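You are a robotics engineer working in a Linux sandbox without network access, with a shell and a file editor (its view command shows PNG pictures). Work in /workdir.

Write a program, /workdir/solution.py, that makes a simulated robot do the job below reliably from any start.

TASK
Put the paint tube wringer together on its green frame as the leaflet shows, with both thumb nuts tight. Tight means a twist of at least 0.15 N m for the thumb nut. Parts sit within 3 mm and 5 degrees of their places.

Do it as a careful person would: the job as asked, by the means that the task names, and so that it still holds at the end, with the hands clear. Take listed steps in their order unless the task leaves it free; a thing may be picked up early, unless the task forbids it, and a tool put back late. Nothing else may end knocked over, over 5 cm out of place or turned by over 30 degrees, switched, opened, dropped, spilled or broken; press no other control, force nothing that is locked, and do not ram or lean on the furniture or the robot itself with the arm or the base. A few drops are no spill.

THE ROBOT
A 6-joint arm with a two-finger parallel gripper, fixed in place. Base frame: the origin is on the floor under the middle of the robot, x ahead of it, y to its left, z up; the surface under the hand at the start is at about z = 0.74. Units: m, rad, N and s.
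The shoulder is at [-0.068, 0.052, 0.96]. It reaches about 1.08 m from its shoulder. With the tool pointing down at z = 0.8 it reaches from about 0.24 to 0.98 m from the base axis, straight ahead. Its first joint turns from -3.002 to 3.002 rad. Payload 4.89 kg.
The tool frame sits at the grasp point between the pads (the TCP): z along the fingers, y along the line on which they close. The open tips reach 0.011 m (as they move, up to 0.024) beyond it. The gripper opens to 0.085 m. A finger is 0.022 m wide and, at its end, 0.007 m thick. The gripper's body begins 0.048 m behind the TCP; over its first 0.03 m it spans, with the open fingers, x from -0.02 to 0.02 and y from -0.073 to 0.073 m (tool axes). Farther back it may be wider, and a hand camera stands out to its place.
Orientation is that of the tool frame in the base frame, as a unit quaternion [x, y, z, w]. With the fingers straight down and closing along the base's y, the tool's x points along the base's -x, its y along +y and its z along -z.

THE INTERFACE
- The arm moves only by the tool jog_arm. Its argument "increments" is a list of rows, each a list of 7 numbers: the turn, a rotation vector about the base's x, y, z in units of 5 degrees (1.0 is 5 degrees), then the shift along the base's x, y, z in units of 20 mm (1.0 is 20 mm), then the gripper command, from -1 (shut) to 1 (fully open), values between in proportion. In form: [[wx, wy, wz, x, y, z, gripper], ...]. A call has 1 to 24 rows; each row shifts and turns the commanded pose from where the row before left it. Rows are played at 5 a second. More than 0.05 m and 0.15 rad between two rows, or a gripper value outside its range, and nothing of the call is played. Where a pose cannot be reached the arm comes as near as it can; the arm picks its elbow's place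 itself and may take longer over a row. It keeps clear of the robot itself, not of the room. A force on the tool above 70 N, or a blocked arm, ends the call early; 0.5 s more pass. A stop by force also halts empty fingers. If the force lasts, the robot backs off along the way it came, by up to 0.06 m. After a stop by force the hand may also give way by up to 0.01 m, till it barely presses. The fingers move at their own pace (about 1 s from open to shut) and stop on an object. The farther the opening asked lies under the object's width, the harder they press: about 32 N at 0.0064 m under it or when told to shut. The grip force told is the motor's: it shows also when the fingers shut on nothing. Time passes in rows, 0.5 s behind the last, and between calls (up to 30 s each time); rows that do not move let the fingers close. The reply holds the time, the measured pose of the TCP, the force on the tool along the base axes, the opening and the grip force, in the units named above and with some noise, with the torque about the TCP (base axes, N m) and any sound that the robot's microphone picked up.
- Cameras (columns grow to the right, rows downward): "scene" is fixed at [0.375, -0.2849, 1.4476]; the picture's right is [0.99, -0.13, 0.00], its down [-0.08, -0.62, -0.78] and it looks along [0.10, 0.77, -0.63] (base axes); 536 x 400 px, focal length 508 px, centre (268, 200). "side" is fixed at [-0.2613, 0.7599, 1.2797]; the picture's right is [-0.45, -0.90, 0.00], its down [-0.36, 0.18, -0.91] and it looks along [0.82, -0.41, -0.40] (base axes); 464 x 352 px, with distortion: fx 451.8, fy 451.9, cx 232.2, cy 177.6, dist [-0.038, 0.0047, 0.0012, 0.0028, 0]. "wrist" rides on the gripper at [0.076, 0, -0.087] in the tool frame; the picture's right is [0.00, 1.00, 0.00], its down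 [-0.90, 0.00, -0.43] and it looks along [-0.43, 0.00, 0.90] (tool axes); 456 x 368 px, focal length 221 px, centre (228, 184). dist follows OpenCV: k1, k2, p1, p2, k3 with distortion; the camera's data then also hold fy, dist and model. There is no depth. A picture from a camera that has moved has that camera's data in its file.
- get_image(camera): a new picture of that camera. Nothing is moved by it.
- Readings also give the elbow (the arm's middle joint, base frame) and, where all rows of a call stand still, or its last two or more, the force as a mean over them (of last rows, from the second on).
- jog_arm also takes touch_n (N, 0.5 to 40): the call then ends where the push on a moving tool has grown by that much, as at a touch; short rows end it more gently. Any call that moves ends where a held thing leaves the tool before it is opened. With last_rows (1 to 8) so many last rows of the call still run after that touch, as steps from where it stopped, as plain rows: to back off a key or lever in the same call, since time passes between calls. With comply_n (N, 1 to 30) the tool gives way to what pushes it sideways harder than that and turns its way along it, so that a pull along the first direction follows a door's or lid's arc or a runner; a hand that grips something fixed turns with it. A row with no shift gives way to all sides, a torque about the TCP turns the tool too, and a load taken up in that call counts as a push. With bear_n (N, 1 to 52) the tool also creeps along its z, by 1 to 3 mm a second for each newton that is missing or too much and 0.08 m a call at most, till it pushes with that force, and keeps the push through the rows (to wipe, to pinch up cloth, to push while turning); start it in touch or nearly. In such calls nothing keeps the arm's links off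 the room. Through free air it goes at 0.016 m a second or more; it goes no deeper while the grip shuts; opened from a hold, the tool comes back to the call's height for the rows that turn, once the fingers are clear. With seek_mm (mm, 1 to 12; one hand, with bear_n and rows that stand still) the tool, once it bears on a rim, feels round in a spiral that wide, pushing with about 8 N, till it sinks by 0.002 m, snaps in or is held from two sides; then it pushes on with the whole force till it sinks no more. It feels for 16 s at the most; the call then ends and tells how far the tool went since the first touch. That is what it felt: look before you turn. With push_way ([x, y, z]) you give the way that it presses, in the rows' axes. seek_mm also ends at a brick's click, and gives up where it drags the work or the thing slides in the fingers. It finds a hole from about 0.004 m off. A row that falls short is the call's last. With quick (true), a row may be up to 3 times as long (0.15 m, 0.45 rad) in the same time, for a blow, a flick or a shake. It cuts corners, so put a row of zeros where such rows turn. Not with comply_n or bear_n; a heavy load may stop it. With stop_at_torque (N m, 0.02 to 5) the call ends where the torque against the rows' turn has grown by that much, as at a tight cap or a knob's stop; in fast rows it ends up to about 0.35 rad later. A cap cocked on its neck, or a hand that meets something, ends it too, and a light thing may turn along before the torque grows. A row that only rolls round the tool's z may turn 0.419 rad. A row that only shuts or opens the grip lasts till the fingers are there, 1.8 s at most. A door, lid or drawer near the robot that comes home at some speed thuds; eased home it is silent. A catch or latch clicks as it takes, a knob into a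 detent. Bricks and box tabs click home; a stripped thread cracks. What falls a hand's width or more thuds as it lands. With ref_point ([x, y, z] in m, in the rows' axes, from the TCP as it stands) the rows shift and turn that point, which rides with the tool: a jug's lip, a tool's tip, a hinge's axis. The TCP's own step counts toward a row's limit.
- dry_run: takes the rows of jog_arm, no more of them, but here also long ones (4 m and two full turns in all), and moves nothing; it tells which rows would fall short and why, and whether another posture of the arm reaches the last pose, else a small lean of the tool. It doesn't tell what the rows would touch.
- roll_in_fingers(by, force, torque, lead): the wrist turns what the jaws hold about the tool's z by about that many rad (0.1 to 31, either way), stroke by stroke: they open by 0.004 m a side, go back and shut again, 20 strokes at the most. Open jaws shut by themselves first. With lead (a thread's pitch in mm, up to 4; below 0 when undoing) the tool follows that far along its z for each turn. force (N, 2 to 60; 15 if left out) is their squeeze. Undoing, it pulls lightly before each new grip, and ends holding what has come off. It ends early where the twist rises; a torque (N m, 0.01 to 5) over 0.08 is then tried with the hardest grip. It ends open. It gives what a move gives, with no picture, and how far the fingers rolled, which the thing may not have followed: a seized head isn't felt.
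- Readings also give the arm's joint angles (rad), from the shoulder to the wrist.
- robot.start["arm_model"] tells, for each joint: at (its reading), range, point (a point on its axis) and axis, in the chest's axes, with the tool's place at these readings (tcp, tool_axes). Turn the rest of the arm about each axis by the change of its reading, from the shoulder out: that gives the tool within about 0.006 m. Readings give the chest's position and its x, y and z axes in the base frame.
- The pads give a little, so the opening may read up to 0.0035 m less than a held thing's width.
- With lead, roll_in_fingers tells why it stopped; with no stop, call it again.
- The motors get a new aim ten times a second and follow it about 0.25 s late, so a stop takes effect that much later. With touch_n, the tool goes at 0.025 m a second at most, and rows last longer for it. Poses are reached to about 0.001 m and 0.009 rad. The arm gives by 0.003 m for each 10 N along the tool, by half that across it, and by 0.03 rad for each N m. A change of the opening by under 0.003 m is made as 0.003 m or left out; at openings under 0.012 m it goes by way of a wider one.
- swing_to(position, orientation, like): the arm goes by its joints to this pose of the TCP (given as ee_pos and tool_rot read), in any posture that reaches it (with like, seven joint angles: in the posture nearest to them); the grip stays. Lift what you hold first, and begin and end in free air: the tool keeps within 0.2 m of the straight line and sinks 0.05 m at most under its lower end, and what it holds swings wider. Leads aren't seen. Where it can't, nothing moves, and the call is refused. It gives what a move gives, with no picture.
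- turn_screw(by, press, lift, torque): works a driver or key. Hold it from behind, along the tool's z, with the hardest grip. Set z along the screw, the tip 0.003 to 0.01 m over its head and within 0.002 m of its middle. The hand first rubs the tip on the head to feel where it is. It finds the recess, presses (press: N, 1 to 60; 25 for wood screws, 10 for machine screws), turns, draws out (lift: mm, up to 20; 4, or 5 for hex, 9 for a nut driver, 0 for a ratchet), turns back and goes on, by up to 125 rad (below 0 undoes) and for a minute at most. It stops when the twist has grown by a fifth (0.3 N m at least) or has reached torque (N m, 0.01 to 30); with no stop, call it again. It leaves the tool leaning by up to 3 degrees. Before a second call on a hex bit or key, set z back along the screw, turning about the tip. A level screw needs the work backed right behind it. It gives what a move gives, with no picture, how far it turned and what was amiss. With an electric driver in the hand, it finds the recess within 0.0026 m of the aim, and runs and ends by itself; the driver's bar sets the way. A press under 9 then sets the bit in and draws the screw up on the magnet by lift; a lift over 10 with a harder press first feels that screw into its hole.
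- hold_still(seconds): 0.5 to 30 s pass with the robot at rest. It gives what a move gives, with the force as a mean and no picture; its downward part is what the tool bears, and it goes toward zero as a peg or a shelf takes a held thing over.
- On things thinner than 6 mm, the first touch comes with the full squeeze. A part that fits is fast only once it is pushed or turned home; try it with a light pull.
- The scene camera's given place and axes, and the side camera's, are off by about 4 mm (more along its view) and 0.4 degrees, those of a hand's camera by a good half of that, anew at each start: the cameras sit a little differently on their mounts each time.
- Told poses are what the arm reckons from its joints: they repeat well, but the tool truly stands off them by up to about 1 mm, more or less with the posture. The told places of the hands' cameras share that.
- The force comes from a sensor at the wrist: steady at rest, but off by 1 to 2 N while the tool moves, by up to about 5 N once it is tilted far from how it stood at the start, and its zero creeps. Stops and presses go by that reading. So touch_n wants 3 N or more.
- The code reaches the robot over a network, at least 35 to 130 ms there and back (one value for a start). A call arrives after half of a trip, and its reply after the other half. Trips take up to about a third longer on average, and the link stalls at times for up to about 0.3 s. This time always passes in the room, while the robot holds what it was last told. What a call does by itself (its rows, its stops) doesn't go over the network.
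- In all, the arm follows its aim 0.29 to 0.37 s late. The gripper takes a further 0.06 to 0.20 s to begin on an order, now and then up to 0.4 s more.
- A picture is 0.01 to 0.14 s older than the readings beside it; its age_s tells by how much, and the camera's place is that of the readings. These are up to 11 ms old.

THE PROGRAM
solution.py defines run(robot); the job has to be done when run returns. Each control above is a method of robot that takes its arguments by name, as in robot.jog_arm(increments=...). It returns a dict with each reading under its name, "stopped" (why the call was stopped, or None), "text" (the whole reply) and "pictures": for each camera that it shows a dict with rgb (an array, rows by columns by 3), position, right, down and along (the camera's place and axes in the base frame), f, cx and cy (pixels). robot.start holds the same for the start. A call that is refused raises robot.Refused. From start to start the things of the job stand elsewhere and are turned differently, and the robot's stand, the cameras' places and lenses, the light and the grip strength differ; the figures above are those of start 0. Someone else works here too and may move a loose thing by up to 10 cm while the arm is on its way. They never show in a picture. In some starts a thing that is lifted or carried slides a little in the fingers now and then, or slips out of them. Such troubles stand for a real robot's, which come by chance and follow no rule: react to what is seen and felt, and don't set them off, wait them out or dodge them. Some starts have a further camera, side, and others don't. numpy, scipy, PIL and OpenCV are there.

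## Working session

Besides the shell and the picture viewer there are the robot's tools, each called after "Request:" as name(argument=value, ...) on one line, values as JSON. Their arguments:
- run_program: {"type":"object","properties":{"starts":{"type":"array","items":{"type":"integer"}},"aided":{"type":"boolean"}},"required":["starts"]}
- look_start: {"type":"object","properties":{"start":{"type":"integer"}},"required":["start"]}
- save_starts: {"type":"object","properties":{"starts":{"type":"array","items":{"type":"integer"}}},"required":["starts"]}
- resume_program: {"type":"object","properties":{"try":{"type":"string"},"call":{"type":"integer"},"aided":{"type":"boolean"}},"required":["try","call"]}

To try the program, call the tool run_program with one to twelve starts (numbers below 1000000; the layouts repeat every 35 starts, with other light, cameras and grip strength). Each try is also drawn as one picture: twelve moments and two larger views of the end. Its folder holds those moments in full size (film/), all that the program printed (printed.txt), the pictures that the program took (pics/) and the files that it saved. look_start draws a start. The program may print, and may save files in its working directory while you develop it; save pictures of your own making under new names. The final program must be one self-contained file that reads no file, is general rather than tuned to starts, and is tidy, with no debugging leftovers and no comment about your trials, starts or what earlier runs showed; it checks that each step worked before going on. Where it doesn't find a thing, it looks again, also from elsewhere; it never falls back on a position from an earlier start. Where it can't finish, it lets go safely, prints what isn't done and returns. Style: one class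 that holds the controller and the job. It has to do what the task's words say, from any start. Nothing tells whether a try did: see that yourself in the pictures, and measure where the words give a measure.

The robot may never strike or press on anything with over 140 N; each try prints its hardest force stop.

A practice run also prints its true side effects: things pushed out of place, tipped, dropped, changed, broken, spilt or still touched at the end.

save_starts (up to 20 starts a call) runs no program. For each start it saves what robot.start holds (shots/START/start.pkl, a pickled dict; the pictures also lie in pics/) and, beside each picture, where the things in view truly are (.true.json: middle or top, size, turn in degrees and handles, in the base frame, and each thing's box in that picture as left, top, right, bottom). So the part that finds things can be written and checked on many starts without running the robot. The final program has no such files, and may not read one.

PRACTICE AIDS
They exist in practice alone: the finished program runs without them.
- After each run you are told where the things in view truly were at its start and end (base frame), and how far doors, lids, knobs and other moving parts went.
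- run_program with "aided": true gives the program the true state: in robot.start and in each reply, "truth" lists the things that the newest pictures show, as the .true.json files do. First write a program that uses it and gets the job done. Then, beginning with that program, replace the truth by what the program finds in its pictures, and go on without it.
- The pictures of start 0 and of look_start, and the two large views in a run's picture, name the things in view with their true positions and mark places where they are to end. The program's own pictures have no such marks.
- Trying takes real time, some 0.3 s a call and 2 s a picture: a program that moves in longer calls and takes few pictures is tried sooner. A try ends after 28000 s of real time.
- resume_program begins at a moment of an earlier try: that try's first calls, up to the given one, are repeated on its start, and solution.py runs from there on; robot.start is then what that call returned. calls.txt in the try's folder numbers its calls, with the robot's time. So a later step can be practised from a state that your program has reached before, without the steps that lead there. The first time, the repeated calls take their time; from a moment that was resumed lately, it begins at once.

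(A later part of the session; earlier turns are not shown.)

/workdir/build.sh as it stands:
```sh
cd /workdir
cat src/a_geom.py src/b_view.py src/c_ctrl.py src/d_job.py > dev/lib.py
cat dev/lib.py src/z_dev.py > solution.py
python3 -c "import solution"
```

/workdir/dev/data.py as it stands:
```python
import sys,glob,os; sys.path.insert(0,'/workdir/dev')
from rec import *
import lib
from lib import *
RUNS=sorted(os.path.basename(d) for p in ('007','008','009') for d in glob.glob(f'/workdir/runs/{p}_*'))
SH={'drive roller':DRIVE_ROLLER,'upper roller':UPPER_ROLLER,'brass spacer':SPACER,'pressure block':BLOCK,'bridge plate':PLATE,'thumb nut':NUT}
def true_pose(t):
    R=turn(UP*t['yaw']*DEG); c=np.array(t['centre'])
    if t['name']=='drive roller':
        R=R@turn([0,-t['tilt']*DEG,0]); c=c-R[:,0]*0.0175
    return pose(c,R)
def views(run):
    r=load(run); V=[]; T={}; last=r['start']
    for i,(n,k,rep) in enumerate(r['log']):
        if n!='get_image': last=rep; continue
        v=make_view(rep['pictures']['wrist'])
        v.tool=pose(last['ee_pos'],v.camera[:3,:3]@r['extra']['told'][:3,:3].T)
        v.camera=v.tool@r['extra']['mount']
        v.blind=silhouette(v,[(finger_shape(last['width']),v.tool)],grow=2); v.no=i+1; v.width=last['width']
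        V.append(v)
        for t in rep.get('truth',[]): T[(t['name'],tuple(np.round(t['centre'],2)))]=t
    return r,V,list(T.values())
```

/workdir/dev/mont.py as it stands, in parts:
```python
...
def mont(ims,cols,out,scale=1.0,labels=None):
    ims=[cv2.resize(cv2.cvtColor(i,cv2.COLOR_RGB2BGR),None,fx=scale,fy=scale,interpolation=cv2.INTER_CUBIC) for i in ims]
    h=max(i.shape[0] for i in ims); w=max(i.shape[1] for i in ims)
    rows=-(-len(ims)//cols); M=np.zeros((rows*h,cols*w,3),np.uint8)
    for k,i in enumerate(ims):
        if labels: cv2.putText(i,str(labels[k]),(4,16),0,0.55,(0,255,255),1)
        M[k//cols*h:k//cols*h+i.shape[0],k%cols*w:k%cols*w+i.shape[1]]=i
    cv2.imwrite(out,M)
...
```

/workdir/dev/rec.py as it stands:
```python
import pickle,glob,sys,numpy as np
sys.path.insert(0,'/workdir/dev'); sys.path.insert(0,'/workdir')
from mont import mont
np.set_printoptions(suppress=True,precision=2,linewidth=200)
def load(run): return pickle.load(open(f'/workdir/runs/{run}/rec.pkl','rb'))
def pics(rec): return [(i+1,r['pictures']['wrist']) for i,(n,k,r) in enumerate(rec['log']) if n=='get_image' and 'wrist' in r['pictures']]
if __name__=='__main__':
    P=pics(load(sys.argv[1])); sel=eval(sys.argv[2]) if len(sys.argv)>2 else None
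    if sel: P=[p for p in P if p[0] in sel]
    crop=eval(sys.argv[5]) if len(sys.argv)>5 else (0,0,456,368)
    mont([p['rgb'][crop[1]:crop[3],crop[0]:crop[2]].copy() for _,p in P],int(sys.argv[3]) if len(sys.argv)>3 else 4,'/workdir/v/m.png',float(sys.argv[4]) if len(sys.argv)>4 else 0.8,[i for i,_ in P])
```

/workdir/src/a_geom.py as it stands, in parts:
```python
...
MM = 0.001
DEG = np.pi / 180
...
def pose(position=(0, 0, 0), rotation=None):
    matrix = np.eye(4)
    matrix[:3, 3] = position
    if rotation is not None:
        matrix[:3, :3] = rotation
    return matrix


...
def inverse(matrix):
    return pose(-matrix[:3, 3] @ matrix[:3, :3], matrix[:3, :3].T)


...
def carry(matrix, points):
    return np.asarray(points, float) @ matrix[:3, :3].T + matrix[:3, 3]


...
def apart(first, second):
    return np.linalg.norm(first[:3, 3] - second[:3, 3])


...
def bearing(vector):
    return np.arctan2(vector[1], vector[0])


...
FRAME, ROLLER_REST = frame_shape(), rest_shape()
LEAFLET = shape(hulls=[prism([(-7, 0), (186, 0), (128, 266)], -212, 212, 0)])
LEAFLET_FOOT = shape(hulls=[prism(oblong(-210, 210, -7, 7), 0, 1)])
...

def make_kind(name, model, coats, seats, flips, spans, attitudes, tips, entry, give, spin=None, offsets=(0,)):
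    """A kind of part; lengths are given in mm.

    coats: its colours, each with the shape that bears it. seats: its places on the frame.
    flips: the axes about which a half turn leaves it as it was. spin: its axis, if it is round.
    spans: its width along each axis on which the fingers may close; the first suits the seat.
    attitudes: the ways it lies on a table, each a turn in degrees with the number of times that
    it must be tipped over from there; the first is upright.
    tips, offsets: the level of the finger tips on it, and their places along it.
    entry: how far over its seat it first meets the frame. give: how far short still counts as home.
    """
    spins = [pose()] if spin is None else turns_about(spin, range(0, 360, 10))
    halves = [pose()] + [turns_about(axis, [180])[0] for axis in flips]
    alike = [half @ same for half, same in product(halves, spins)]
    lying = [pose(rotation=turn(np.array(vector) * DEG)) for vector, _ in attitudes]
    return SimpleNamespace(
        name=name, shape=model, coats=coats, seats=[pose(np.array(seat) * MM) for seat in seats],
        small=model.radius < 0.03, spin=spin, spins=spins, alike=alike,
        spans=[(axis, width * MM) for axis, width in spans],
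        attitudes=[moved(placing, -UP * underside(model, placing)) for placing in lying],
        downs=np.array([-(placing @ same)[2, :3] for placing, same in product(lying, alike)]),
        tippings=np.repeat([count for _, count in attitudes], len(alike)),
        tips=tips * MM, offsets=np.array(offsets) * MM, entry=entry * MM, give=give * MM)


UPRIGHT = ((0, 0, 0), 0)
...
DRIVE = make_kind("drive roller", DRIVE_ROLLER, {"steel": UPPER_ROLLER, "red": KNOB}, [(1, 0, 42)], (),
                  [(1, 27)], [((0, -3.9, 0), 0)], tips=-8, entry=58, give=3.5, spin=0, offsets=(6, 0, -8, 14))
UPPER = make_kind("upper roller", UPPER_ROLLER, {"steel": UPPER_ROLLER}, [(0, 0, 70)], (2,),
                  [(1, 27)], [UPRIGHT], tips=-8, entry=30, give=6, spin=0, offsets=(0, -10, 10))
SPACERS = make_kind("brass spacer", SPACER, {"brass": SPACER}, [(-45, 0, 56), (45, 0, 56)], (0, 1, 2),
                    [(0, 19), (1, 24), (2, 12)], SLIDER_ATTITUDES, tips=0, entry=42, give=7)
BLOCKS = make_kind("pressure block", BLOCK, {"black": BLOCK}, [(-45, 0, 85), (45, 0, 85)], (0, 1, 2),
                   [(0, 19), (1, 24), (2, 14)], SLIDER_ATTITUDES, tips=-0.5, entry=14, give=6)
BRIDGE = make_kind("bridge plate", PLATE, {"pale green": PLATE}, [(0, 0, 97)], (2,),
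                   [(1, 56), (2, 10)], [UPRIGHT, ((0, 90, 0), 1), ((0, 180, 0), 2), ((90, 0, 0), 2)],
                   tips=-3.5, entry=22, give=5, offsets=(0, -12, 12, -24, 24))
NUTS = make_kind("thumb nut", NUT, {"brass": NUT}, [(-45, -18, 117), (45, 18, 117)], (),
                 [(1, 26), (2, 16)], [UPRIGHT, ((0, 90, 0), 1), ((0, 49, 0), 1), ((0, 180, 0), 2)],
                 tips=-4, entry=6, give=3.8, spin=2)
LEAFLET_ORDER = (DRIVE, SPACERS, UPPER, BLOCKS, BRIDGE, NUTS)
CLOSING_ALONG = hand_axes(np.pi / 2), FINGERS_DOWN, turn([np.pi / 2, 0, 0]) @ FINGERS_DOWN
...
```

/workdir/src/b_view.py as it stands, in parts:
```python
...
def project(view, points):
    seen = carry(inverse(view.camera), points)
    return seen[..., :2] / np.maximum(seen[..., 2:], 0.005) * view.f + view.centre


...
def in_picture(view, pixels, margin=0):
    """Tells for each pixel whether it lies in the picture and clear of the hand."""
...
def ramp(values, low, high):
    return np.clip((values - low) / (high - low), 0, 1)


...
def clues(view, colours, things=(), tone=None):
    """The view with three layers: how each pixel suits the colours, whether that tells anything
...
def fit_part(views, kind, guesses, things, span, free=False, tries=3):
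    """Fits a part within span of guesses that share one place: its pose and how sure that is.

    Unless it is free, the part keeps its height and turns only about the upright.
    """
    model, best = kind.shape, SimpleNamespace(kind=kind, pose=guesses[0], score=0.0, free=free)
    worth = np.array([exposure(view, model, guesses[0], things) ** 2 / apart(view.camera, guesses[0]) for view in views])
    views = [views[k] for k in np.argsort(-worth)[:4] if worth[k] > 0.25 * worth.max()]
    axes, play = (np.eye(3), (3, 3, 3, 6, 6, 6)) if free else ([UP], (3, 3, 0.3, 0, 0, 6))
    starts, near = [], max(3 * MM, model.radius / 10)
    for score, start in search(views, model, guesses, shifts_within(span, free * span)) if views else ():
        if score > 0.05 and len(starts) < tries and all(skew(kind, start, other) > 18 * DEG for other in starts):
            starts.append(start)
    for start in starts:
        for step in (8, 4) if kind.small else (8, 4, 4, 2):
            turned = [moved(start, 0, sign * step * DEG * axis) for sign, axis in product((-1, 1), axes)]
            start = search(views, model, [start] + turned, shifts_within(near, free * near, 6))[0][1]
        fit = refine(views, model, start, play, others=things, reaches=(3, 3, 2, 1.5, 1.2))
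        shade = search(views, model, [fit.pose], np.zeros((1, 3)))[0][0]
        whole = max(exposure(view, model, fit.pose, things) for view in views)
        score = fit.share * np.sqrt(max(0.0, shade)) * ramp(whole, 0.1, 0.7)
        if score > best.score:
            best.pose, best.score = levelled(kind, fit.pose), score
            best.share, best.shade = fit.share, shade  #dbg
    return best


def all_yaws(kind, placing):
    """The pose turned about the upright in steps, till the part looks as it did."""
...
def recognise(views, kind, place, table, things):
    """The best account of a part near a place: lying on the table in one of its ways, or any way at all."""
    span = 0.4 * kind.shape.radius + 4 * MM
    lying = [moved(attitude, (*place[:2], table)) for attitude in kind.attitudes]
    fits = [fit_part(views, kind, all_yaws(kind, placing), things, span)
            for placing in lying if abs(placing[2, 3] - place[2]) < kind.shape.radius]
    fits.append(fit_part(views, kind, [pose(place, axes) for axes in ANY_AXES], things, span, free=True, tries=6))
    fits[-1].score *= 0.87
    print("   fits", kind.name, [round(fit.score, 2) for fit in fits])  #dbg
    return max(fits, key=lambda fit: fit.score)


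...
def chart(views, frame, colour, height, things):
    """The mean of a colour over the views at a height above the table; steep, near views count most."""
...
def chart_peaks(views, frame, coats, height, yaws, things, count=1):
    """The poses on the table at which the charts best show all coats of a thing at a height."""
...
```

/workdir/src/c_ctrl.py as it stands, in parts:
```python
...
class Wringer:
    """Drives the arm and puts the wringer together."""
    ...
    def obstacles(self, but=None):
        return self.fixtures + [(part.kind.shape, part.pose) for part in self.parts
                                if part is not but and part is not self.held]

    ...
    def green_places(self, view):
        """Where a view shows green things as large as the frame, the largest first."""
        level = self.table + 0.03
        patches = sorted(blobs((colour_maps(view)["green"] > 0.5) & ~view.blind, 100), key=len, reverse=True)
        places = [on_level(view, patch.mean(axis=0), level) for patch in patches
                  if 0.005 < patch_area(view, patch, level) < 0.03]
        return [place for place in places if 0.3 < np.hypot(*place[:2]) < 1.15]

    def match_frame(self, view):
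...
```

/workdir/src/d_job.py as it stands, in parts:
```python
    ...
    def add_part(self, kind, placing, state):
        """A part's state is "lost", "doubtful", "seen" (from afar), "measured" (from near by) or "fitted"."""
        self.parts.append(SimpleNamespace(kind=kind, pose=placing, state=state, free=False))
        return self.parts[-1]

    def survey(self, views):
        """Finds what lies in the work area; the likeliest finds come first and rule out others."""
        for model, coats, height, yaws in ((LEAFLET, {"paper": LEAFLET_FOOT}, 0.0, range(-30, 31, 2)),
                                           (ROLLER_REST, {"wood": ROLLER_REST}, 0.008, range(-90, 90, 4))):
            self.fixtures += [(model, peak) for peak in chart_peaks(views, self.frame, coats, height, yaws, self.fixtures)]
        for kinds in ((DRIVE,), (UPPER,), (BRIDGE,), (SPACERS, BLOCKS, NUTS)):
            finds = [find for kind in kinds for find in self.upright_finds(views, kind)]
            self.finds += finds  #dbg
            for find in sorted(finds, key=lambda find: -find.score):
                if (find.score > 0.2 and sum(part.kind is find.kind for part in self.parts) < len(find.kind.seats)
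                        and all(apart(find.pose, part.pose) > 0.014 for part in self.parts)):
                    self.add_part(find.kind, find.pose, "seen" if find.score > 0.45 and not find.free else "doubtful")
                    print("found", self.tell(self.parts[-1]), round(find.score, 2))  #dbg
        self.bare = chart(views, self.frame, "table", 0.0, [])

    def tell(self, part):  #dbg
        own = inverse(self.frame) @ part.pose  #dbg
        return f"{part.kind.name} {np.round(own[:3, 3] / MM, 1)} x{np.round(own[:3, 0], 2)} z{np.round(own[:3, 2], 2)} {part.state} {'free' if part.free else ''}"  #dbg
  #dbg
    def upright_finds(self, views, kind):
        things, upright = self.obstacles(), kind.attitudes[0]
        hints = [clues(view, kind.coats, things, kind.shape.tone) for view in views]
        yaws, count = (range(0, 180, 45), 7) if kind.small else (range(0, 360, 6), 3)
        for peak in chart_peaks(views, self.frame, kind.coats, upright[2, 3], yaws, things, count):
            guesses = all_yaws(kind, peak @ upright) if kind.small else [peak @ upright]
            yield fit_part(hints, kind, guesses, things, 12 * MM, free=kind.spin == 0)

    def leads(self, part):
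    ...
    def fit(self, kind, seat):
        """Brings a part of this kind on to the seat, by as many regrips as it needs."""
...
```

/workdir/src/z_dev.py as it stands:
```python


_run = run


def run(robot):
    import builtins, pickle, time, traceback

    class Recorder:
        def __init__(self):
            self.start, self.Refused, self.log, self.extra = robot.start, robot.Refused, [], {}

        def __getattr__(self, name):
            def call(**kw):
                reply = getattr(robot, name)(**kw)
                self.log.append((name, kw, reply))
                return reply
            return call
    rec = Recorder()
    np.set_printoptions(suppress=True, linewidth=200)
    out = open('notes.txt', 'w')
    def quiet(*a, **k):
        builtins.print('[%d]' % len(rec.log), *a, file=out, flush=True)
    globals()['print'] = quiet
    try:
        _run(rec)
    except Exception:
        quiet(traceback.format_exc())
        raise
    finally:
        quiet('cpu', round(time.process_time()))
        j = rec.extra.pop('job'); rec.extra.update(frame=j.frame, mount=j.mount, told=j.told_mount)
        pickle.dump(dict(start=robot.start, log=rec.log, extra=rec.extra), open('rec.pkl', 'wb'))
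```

```bash
cd /workdir/dev && export OMP_NUM_THREADS=1; (python3 det.py 0 2 > o0.txt 2>&1 &  python3 det.py 1 2 > o1.txt 2>&1; wait); cat o0.txt o1.txt | sed 's/np.float64//'
```

```text
0 31s frame 0.9 0s|le [ 0 -3] 0|ro [2 0] -1|drr 0.52|upr 0.49|brr 0.66|prk 0.74|brr 0.73|prk 0.74|bre 0.81|tht 0.61|tht 0.70 margin 0.35 false ((0.27), 'bridge ')
1 27s frame 1.4 0s|le [ 0 -4] 0|ro [2 0] -2|drr BAD [ 0.3 -0.1  3.3] 0 0.51|upr BAD [0.3 1.1 4.5] 1 0.34|brr 0.54|prk 0.53|brr 0.45|prk 0.54|bre 0.71|tht 0.63|tht 0.62 margin 0.29 false ((0.34), 'bridge ')
12 29s frame 0.8 1s|le [ 1 -5] 0|ro [ 1 -1] -1|drr 0.43|upr BAD [-0.6  1.3  5.1] -4 0.53|brr 0.64|prk 0.64|brr 0.54|prk 0.59|bre 0.70|tht 0.59|tht 0.60 margin 0.29 false ((0.33), 'bridge ')
14 27s frame 0.2 0s|le [ 0 -4] 0|ro [1 0] 1|drr 0.56|upr 0.54|brr 0.76|prk 0.72|brr 0.63|prk 0.74|bre 0.93|tht 0.76|tht 0.66 margin 0.41 false ((0.32), 'bridge ')
2 35s frame 0.3 0s|le [-1 -3] 0|ro [1 0] -1|drr 0.40|upr 0.56|brr 0.61|prk 0.60|brr 0.63|prk 0.60|bre 0.80|tht 0.76|tht 0.76 margin 0.40 false ((0.29), 'bridge ')
5 30s frame 0.6 0s|le [ 0 -4] 0|ro [1 0] 1|drr 0.58|upr 0.58|brr 0.68|prk 0.67|brr 0.73|prk 0.64|bre 0.80|tht 0.70|tht 0.62 margin 0.39 false ((0.24), 'bridge ')
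7 29s frame 0.5 0s|le [-2 -4] 0|ro [1 0] -1|drr 0.53|upr 0.45|brr 0.62|prk 0.66|brr 0.59|prk 0.58|bre 0.87|tht 0.67|tht 0.63 margin 0.40 false ((0.39), 'bridge ')
16 31s frame 0.7 0s|le [-1 -4] 0|ro [1 0] 1|drr 0.55|upr 0.46|brr 0.62|prk 0.67|brr 0.71|prk 0.67|bre 0.75|tht 0.65|tht 0.54 margin 0.32 false ((0.2), 'brass s')
20 28s frame 0.9 0s|le [-2 -5] -1|ro [2 0] 1|drr BAD [-8.7 -0.3 35.3] -3 0.27|upr BAD [-0.3  2.9  3.9] -0 0.27|brr 0.50|prk 0.70|brr 0.66|prk 0.60|bre 0.70|tht 0.61|tht 0.74 margin 0.33 false ((0.32), 'bridge ')
23 25s frame 4.4 0s|le [ 1 -3] 0|ro [2 0] -2|drr BAD [-12.6   2.9  48.7] 1 0.21|upr 0.62|brr 0.60|prk 0.73|brr 0.63|prk 0.72|bre 0.87|tht 0.68|tht 0.77 margin 0.36 false ((0.34), 'bridge ')
26 25s frame 0.8 0s|le [ 2 -5] 1|ro [2 0] 2|drr 0.57|upr BAD [ 0.3 -0.8  6.2] -2 0.30|brr 0.56|prk 0.49|brr 0.46|prk 0.48|bre 0.76|tht 0.58|tht 0.57 margin 0.27 false ((0.32), 'bridge ')
30 32s frame None 0s|le [ 0 -4] 0|ro [1 0] -2|drr 0.55|upr 0.56|brr 0.60|prk 0.66|brr 0.69|prk 0.59|bre 0.83|tht 0.68|tht 0.66 margin 0.37 false ((0.28), 'bridge ')
32 27s frame 0.9 0s|le [-1 -4] 0|ro [2 1] 0|drr 0.53|upr BAD [-2.1  0.4  5.4] 2 0.34|brr 0.61|prk 0.65|brr 0.76|prk 0.73|bre 0.82|tht 0.60|tht 0.78 margin 0.37 false ((0.28), 'bridge ')
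27 30s frame 0.5 0s|le [-1 -4] 0|ro [1 0] 1|drr 0.54|upr BAD [-1.1  0.2  4.5] -1 0.33|brr 0.64|prk 0.71|brr 0.74|prk 0.70|bre 0.82|tht 0.61|tht 0.66 margin 0.40 false ((0.3), 'brass s')
10 29s frame 1.5 0s|le [-1 -3] 0|ro [25 -1] -86|drr 0.45|upr 0.43|brr 0.44|prk 0.52|brr 0.59|prk 0.48|bre 0.83|tht 0.50|tht 0.60 margin 0.20 false ((0.44), 'bridge ')
13 28s frame None 0s|le [ 1 -4] 0|ro [2 0] -1|drr 0.55|upr 0.56|brr 0.55|prk 0.63|brr 0.65|prk 0.62|bre 0.81|tht 0.81|tht 0.51 margin 0.30 false ((0.31), 'bridge ')
15 27s frame 0.9 0s|le [ 1 -4] 1|ro [1 0] -1|drr 0.51|upr BAD [1.3 2.5 6.9] 2 0.29|brr 0.78|prk 0.66|brr 0.65|prk 0.67|bre 0.85|tht 0.71|tht 0.70 margin 0.44 false ((0.32), 'bridge ')
3 29s frame 0.6 0s|le [ 7 -2] 0|ro [1 0] -1|drr 0.57|upr 0.63|brr 0.67|prk 0.72|brr 0.64|prk 0.71|bre 0.76|tht 0.78|tht 0.76 margin 0.44 false ((0.29), 'bridge ')
6 32s frame 0.8 1s|le [ 1 -4] 0|ro [1 0] -1|drr 0.46|upr 0.46|brr 0.57|prk 0.47|brr 0.49|prk 0.62|bre 0.65|tht 0.58|tht 0.60 margin 0.23 false ((0.23), 'upper r')
9 29s frame 0.4 0s|le [ 0 -3] 0|ro [1 0] 1|drr BAD [-1.2 -1.   4.8] 0 0.61|upr BAD [-1.8  0.1  2. ] 3 0.43|brr 0.62|prk 0.63|brr 0.57|prk 0.65|bre 0.89|tht 0.62|tht 0.55 margin 0.35 false ((0.29), 'bridge ')
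18 29s frame 0.7 0s|le [ 0 -2] 0|ro [23  0] -85|drr BAD [0.3 1.6 6.1] -3 0.34|upr BAD [ 0.  -1.6  6. ] 3 0.46|brr 0.54|prk 0.54|brr 0.61|prk 0.56|bre 0.81|tht 0.65|tht 0.68 margin 0.34 false ((0.27), 'bridge ')
21 30s frame 1.0 0s|le [ 3 -4] 1|ro [2 0] 2|drr 0.58|upr 0.59|brr 0.70|prk 0.70|brr 0.72|prk 0.62|bre 0.81|tht 0.62|tht 0.64 margin 0.41 false ((0.28), 'bridge ')
24 26s frame 1.4 0s|le [ 0 -4] 0|ro [2 0] 2|drr BAD [  7.7 -14.7 -42.5] -1 0.38|upr BAD [1.7 4.5 4.3] -1 0.34|brr 0.63|prk 0.62|brr 0.64|prk 0.60|bre 0.86|tht 0.59|tht 0.78 margin 0.37 false ((0.36), 'bridge ')
28 30s frame 0.7 0s|le [ 0 -3] 0|ro [1 0] -1|drr 0.64|upr 0.55|brr 0.64|prk 0.70|brr 0.75|prk 0.73|bre 0.92|tht 0.84|tht 0.75 margin 0.40 false ((0.42), 'bridge ')
31 28s frame 0.9 0s|le [ 0 -4] -1|ro [1 0] -2|drr 0.63|upr 0.57|brr 0.69|prk 0.72|brr 0.69|prk 0.62|bre 0.91|tht 0.65|tht 0.68 margin 0.41 false ((0.4), 'bridge ')
33 25s frame 0.4 0s|le [ 1 -5] -1|ro [0 0] -2|drr BAD [-3.7 -2.4  5.8] -3 0.41|upr 0.61|brr 0.67|prk 0.59|brr 0.65|prk 0.69|bre 0.85|tht 0.72|tht 0.66 margin 0.41 false ((0.29), 'bridge ')
```

```bash
cd /workdir && python3 - <<'EOF'
import re
s=open('src/d_job.py').read()
a=s.index('    def survey(self, views):'); b=s.index('    def tell(self, part):')
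s=s[:a]+'''    def survey(self, views):
        """Finds what lies in the work area, each thing before those that it may hide or be taken for."""
        self.add_fixture(views, LEAFLET, {"paper": LEAFLET_FOOT}, 0.0, range(-30, 31, 2))
        self.add_finds(views, DRIVE)
        self.add_finds(views, UPPER)
        self.add_fixture(views, ROLLER_REST, {"wood": ROLLER_REST}, 0.008, range(-90, 90, 4))
        self.add_finds(views, BRIDGE)
        self.add_finds(views, SPACERS, BLOCKS, NUTS)
        self.bare = chart(views, self.frame, "table", 0.0, [])

    def add_fixture(self, views, model, coats, height, yaws):
        self.fixtures += [(model, peak) for peak in chart_peaks(views, self.frame, coats, height, yaws, self.obstacles())]

    def add_finds(self, views, *kinds):
        """Adds the parts of these kinds; the likeliest finds come first and rule out others."""
        finds = [find for kind in kinds for find in self.upright_finds(views, kind)]
        self.finds += finds  #dbg
        for find in sorted(finds, key=lambda find: -find.score):
            kind = find.kind
            if (find.score > 0.2 and sum(part.kind is kind for part in self.parts) < len(kind.seats)
                    and all(apart(find.pose, part.pose) > 0.014 for part in self.parts)):
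                self.add_part(kind, find.pose, "seen" if find.score > 0.45 and kind.spin != 0 else "doubtful")
                print("found", self.tell(self.parts[-1]), round(find.score, 2))  #dbg

'''+s[b:]
s=s.replace('''            yield fit_part(hints, kind, guesses, things, 12 * MM, free=kind.spin == 0)
''','''            yield fit_part(hints, kind, guesses, things, 12 * MM)
            if kind.spin == 0:
                yield fit_part(hints, kind, guesses, things, 12 * MM, free=True)
''')
open('src/d_job.py','w').write(s)
s=open('src/b_view.py').read()
s=s.replace('''if worth[k] > 0.25 * worth.max()]''','''if worth[k] > (0.1 if free else 0.25) * worth.max()]''')
s=s.replace('''        score = fit.share * np.sqrt(max(0.0, shade)) * ramp(whole, 0.1, 0.7)
''','''        score = fit.share * np.sqrt(max(0.0, shade)) * ramp(whole, 0.1, 0.7) * (0.87 if free else 1)
''')
s=s.replace('''    fits[-1].score *= 0.87
''','')
open('src/b_view.py','w').write(s)
EOF
sh build.sh; cd dev; cat > t1.py <<'EOF'
from data import *
import time
cv2.setNumThreads(1)
class R: pass
for run in ('009_start30','008_start13','009_start23'):
    r,V,T=views(run); ro=R(); ro.start=r['start']; j=Wringer(ro); 
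    print(len(V),[ (np.round(carry(inverse(r['extra']['frame']),v.camera[:3,3])/MM)).tolist() for v in V[:3]])
    print(j.green_places(V[0]), r['extra']['frame'][:3,3])
    m=j.match_frame(V[0])
EOF
python3 t1.py;  export OMP_NUM_THREADS=1; (python3 det.py 009_start20 009_start23 008_start10 009_start18 008_start9 > o0.txt 2>&1 &  python3 det.py 009_start24 009_start26 008_start15 009_start33 009_start32 > o1.txt 2>&1; wait); cat o0.txt o1.txt | sed 's/np.float64//'
```

```text
14 [[74.0, -445.0, 427.0], [-8.0, -152.0, 426.0], [-4.0, -100.0, 233.0]]
[] [ 0.92 -0.04  0.74]
14 [[263.0, -438.0, 424.0], [-18.0, -156.0, 424.0], [-9.0, -100.0, 232.0]]
[] [0.71 0.52 0.74]
13 [[-336.0, -476.0, 455.0], [-14.0, -112.0, 223.0], [-89.0, -33.0, 232.0]]
[array([0.68, 0.48, 0.77])] [0.68 0.48 0.74]
frame match 0.79 0.73
20 30s frame 0.9 0s|le [-2 -5] -1|ro [2 0] -2|drr 0.42|upr BAD [-0.7 -0.4 -9.8] -0 0.26|brr 0.50|prk 0.70|brr 0.66|prk 0.60|bre 0.70|tht 0.61|tht 0.74 margin 0.33 false ((0.37), 'bridge ')
23 30s frame 4.4 0s|le [ 1 -3] 0|ro [2 0] -2|drr 0.58|upr 0.61|brr 0.60|prk 0.73|brr 0.63|prk 0.72|bre 0.87|tht 0.68|tht 0.77 margin 0.36 false ((0.34), 'bridge ')
10 30s frame 1.5 0s|le [-1 -3] 0|ro [25 -1] -86|drr BAD [ 1.  -1.6 -7.1] 2 0.40|upr 0.37|brr 0.44|prk 0.52|brr 0.59|prk 0.48|bre 0.83|tht 0.50|tht 0.60 margin 0.20 false ((0.44), 'bridge ')
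18 32s frame 0.7 0s|le [ 0 -2] 0|ro [23  0] -85|drr BAD [ 1.4  0.3 -5.6] -2 0.34|upr 0.53|brr 0.54|prk 0.54|brr 0.61|prk 0.56|bre 0.81|tht 0.65|tht 0.68 margin 0.34 false ((0.28), 'drive r')
9 29s frame 0.4 0s|le [ 0 -3] 0|ro [1 0] 1|drr BAD [-0.5 -1.2  2.8] 0 0.62|upr 0.47|brr 0.62|prk 0.63|brr 0.57|prk 0.65|bre 0.89|tht 0.62|tht 0.55 margin 0.35 false ((0.29), 'bridge ')
24 29s frame 1.4 0s|le [ 0 -4] 0|ro [2 0] 2|drr BAD [ 1.6 -0.1  2.7] -0 0.60|upr BAD [1.7 4.5 4.3] -1 0.30|brr 0.63|prk 0.62|brr 0.64|prk 0.60|bre 0.86|tht 0.59|tht 0.78 margin 0.37 false ((0.36), 'bridge ')
26 31s frame 0.8 0s|le [ 2 -5] 1|ro [2 0] 2|drr 0.55|upr BAD [ 0.3 -0.8  6.2] -2 0.26|brr 0.56|prk 0.49|brr 0.46|prk 0.48|bre 0.76|tht 0.58|tht 0.57 margin 0.27 false ((0.32), 'bridge ')
15 28s frame 0.9 0s|le [ 1 -4] 1|ro [1 0] -1|drr 0.50|upr 0.44|brr 0.78|prk 0.66|brr 0.65|prk 0.67|bre 0.85|tht 0.71|tht 0.70 margin 0.44 false ((0.32), 'bridge ')
33 31s frame 0.4 0s|le [ 1 -5] -1|ro [2 0] -2|drr 0.56|upr 0.51|brr 0.67|prk 0.59|brr 0.65|prk 0.69|bre 0.85|tht 0.72|tht 0.66 margin 0.41 false ((0.3), 'upper r')
32 28s frame 0.9 0s|le [-1 -4] 0|ro [2 1] 0|drr 0.45|upr BAD [ 0.1  0.6 -3.1] -1 0.32|brr 0.61|prk 0.65|brr 0.76|prk 0.73|bre 0.82|tht 0.60|tht 0.78 margin 0.37 false ((0.28), 'bridge ')
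```

```bash
cd /workdir/dev; cat > t1.py <<'EOF'
from data import *
import time
cv2.setNumThreads(1)
class R: pass
ims=[]
for run in ('008_start10','009_start18','008_start9'):
    r,V,T=views(run); F=r['extra']['frame']
    for t in T:
        if 'roller' in t['name']: print(run,t['name'],np.round(carry(inverse(F),t['centre'])/MM),round(t['yaw']-bearing(F[:,0])/DEG),t['tilt'],t['size'])
    t=[t for t in T if t['name']=='roller rest'][0]
    v=max(V[1:],key=lambda v: in_picture(v,project(v,[t['centre']]),60)[0]/np.linalg.norm(v.camera[:3,3]-t['centre']))
    ims.append(v.image.astype(np.uint8))
mont(ims,3,'/workdir/v/m.png',1.0,[0,1,2])
EOF
python3 t1.py
```

```text
008_start10 drive roller [280.   4.  25.] 29 6 [0.136, 0.042, 0.042]
008_start10 upper roller [  86. -127.   24.] 124 0 [0.101, 0.027, 0.027]
008_start10 roller rest [247.  26.  14.] 29 0 [0.11, 0.12, 0.026]
009_start18 drive roller [275. -46.  23.] 24 6 [0.136, 0.042, 0.042]
009_start18 upper roller [167. 111.  12.] 202 0 [0.101, 0.027, 0.027]
009_start18 roller rest [245. -21.  12.] 24 0 [0.11, 0.12, 0.026]
008_start9 drive roller [332. -79.  17.] -73 14 [0.136, 0.042, 0.042]
008_start9 upper roller [176. 116.  13.] 146 0 [0.101, 0.027, 0.027]
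008_start9 roller rest [200.  -9.  13.] 0 0 [0.11, 0.12, 0.026]
```

View /workdir/v/m.png

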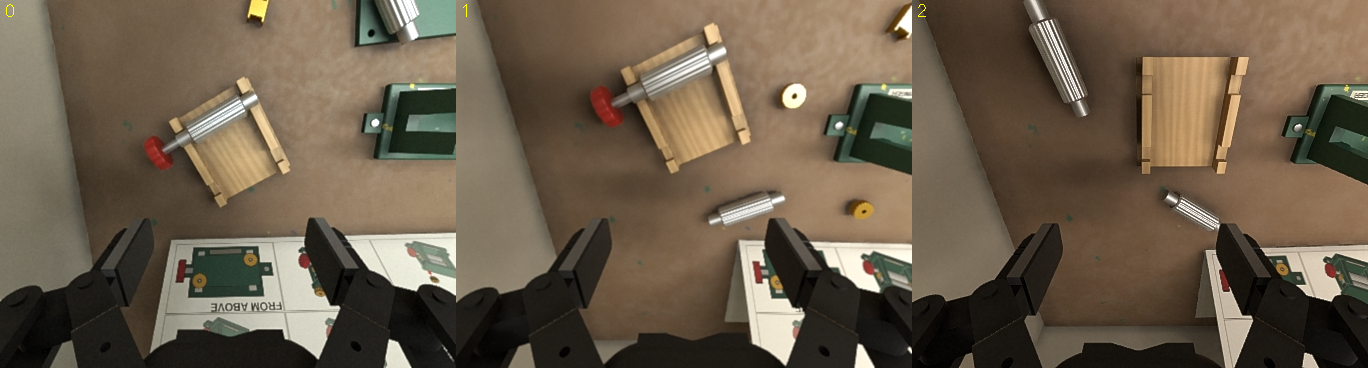

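```bash
cd /workdir && python3 - <<'EOF'
s=open('src/d_job.py').read()
a=s.index('    def survey(self, views):'); b=s.index('    def add_finds(self, views, *kinds):')
s=s[:a]+'''    def survey(self, views):
        """Finds what lies in the work area, each thing before those that it may hide or be taken for."""
        for peak in chart_peaks(views, self.frame, {"paper": LEAFLET_FOOT}, 0.0, range(-30, 31, 2), self.fixtures):
            self.fixtures.append((LEAFLET, peak))
        self.add_finds(views, DRIVE)
        self.add_finds(views, UPPER)
        things = self.obstacles()
        for peak in chart_peaks(views, self.frame, REST.coats, 8 * MM, range(-90, 90, 6), things):
            hints = [clues(view, REST.coats, things) for view in views]
            self.fixtures.append((ROLLER_REST, fit_part(hints, REST, all_yaws(REST, peak), things, 0.035).pose))
        self.add_finds(views, BRIDGE)
        self.add_finds(views, SPACERS, BLOCKS, NUTS)
        self.bare = chart(views, self.frame, "table", 0.0, [])

'''+s[b:]
open('src/d_job.py','w').write(s)
s=open('src/a_geom.py').read()
s=s.replace('''def make_kind(name, model, coats, seats, flips, spans, attitudes, tips, entry, give, spin=None, offsets=(0,)):''','''def make_kind(name, model, coats, seats, flips, spans, attitudes, tips=0, entry=0, give=0, spin=None, offsets=(0,)):''')
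s=s.replace('''LEAFLET_ORDER =''','''REST = make_kind("roller rest", ROLLER_REST, {"wood": ROLLER_REST}, [], (2,), [], [UPRIGHT])
LEAFLET_ORDER =''')
open('src/a_geom.py','w').write(s)
s=open('src/z_dev.py').read()
s=s.replace('''    try:
        _run(rec)
''','''    plain_tell = Wringer.tell
    def tell(self, part):
        text = plain_tell(self, part)
        found = []
        for _, _, reply in rec.log[::-1][:16]:
            found += [t for t in reply.get('truth', []) if t['name'] == part.kind.name]
        if found:
            centre = carry(part.pose, (0.0175 * (part.kind is DRIVE), 0, 0))
            t = min(found, key=lambda t: round(np.linalg.norm(t['centre'] - centre), 2))
            text += ' | err %s yaw %d tilt %s vs %d,%d' % (np.round((centre - t['centre']) / MM, 1), (bearing(part.pose[:, 0]) / DEG - t['yaw'] + 45) % 90 - 45, t['tilt'], np.arcsin(part.pose[2, 0]) / DEG, np.arccos(min(1, part.pose[2, 2])) / DEG)
        return text
    Wringer.tell = tell
    try:
        _run(rec)
''')
open('src/z_dev.py','w').write(s)
EOF
sh build.sh; cd dev;  export OMP_NUM_THREADS=1; (python3 det.py 008_start10 008_start9 > o0.txt 2>&1 &  python3 det.py  009_start18 009_start32 > o1.txt 2>&1; wait); cat o0.txt o1.txt | sed 's/np.float64//'
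```

```text
10 30s frame 1.5 0s|le [-1 -3] 0|ro [0 0] 0|drr BAD [ 1.  -1.6 -7.1] 2 0.40|upr 0.37|brr 0.44|prk 0.52|brr 0.59|prk 0.48|bre 0.83|tht 0.50|tht 0.60 margin 0.20 false ((0.44), 'bridge ')
9 24s frame 0.4 0s|le [ 0 -3] 0|ro [0 0] 0|drr BAD [-0.5 -1.2  2.8] 0 0.62|upr 0.47|brr 0.62|prk 0.63|brr 0.57|prk 0.65|bre 0.89|tht 0.62|tht 0.55 margin 0.35 false ((0.29), 'bridge ')
18 35s frame 0.7 1s|le [ 0 -2] 0|ro [0 0] 0|drr BAD [ 1.4  0.3 -5.6] -2 0.34|upr 0.53|brr 0.54|prk 0.54|brr 0.61|prk 0.56|bre 0.81|tht 0.65|tht 0.68 margin 0.34 false ((0.28), 'drive r')
32 25s frame 0.9 0s|le [-1 -4] 0|ro [0 0] 0|drr 0.45|upr BAD [ 0.1  0.6 -3.1] -1 0.32|brr 0.61|prk 0.65|brr 0.76|prk 0.73|bre 0.82|tht 0.60|tht 0.78 margin 0.37 false ((0.28), 'bridge ')
```

Request:
run_program(starts=[10,27], aided=true)

```text
start 10: the program ran to its end; ended at 820 s after 243 calls; force stops 0; side effects: none; picture: runs/017_start10/film.png
truly, at the start (base frame, m): drive roller middle [0.81, 0.287, 0.764], turned -16.0 degrees; upper roller middle [0.58, 0.33, 0.763], turned 79.0 degrees; brass spacer middle [0.454, 0.666, 0.746], turned 144.0 degrees; pressure block middle [0.496, 0.578, 0.747], turned -79.0 degrees; brass spacer middle [0.679, 0.242, 0.746], turned -59.0 degrees; pressure block middle [0.396, 0.453, 0.747], turned 152.0 degrees; bridge plate middle [0.559, 0.362, 0.745], turned -39.0 degrees; thumb nut middle [0.292, 0.517, 0.748], turned 174.0 degrees; thumb nut middle [0.484, 0.425, 0.748], turned 122.0 degrees; teal colour block middle [0.237, 0.704, 0.748], turned -39.0 degrees; knurled knob middle [0.152, 0.774, 0.748], turned -45.0 degrees
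truly, at the end (base frame, m): drive roller middle [0.621, 0.468, 0.782], turned -45.0 degrees; upper roller middle [0.607, 0.481, 0.81], turned -45.0 degrees; brass spacer middle [0.577, 0.513, 0.796], turned 135.0 degrees; pressure block middle [0.576, 0.513, 0.825], turned -45.0 degrees; brass spacer middle [0.64, 0.449, 0.796], turned -45.0 degrees; pressure block middle [0.64, 0.449, 0.825], turned 136.0 degrees; bridge plate middle [0.608, 0.481, 0.838], turned -45.0 degrees; thumb nut middle [0.653, 0.462, 0.851], turned 120.0 degrees; thumb nut middle [0.564, 0.5, 0.851], turned 103.0 degrees; leaflet middle [0.869, 0.575, 0.873], turned -43.0 degrees; roller rest middle [0.802, 0.326, 0.753], turned -16.0 degrees

start 27: the program ran to its end; ended at 901 s after 306 calls; force stops 0; side effects: none; picture: runs/017_start27/film.png
truly, at the start (base frame, m): drive roller middle [0.486, 0.477, 0.757], turned -27.0 degrees; upper roller middle [0.736, 0.372, 0.754], turned -31.0 degrees; brass spacer middle [0.484, 0.668, 0.746], turned -121.0 degrees; pressure block middle [0.682, 0.724, 0.747], turned -139.0 degrees; brass spacer middle [0.799, 0.547, 0.746], turned 178.0 degrees; pressure block middle [0.754, 0.512, 0.747], turned -3.0 degrees; bridge plate middle [0.651, 0.377, 0.745], turned 142.0 degrees; thumb nut middle [0.656, 0.529, 0.748], turned 104.0 degrees; thumb nut middle [0.606, 0.734, 0.748], turned 160.0 degrees
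truly, at the end (base frame, m): drive roller middle [0.692, 0.61, 0.782], turned -45.0 degrees; upper roller middle [0.679, 0.622, 0.81], turned -45.0 degrees; brass spacer middle [0.647, 0.655, 0.796], turned -45.0 degrees; pressure block middle [0.682, 0.724, 0.747], turned -139.0 degrees; pressure block middle [0.754, 0.512, 0.747], turned -3.0 degrees; bridge plate middle [0.651, 0.377, 0.745], turned 142.0 degrees; thumb nut middle [0.656, 0.529, 0.748], turned 104.0 degrees; thumb nut middle [0.606, 0.734, 0.748], turned 160.0 degrees; leaflet middle [0.849, 0.835, 0.873], turned -44.0 degrees; roller rest middle [0.823, 0.394, 0.753], turned -68.0 degrees; pink colour block middle [0.427, 0.965, 0.748], turned -52.0 degrees; red colour block middle [0.367, 0.905, 0.748], turned -39.0 degrees
```

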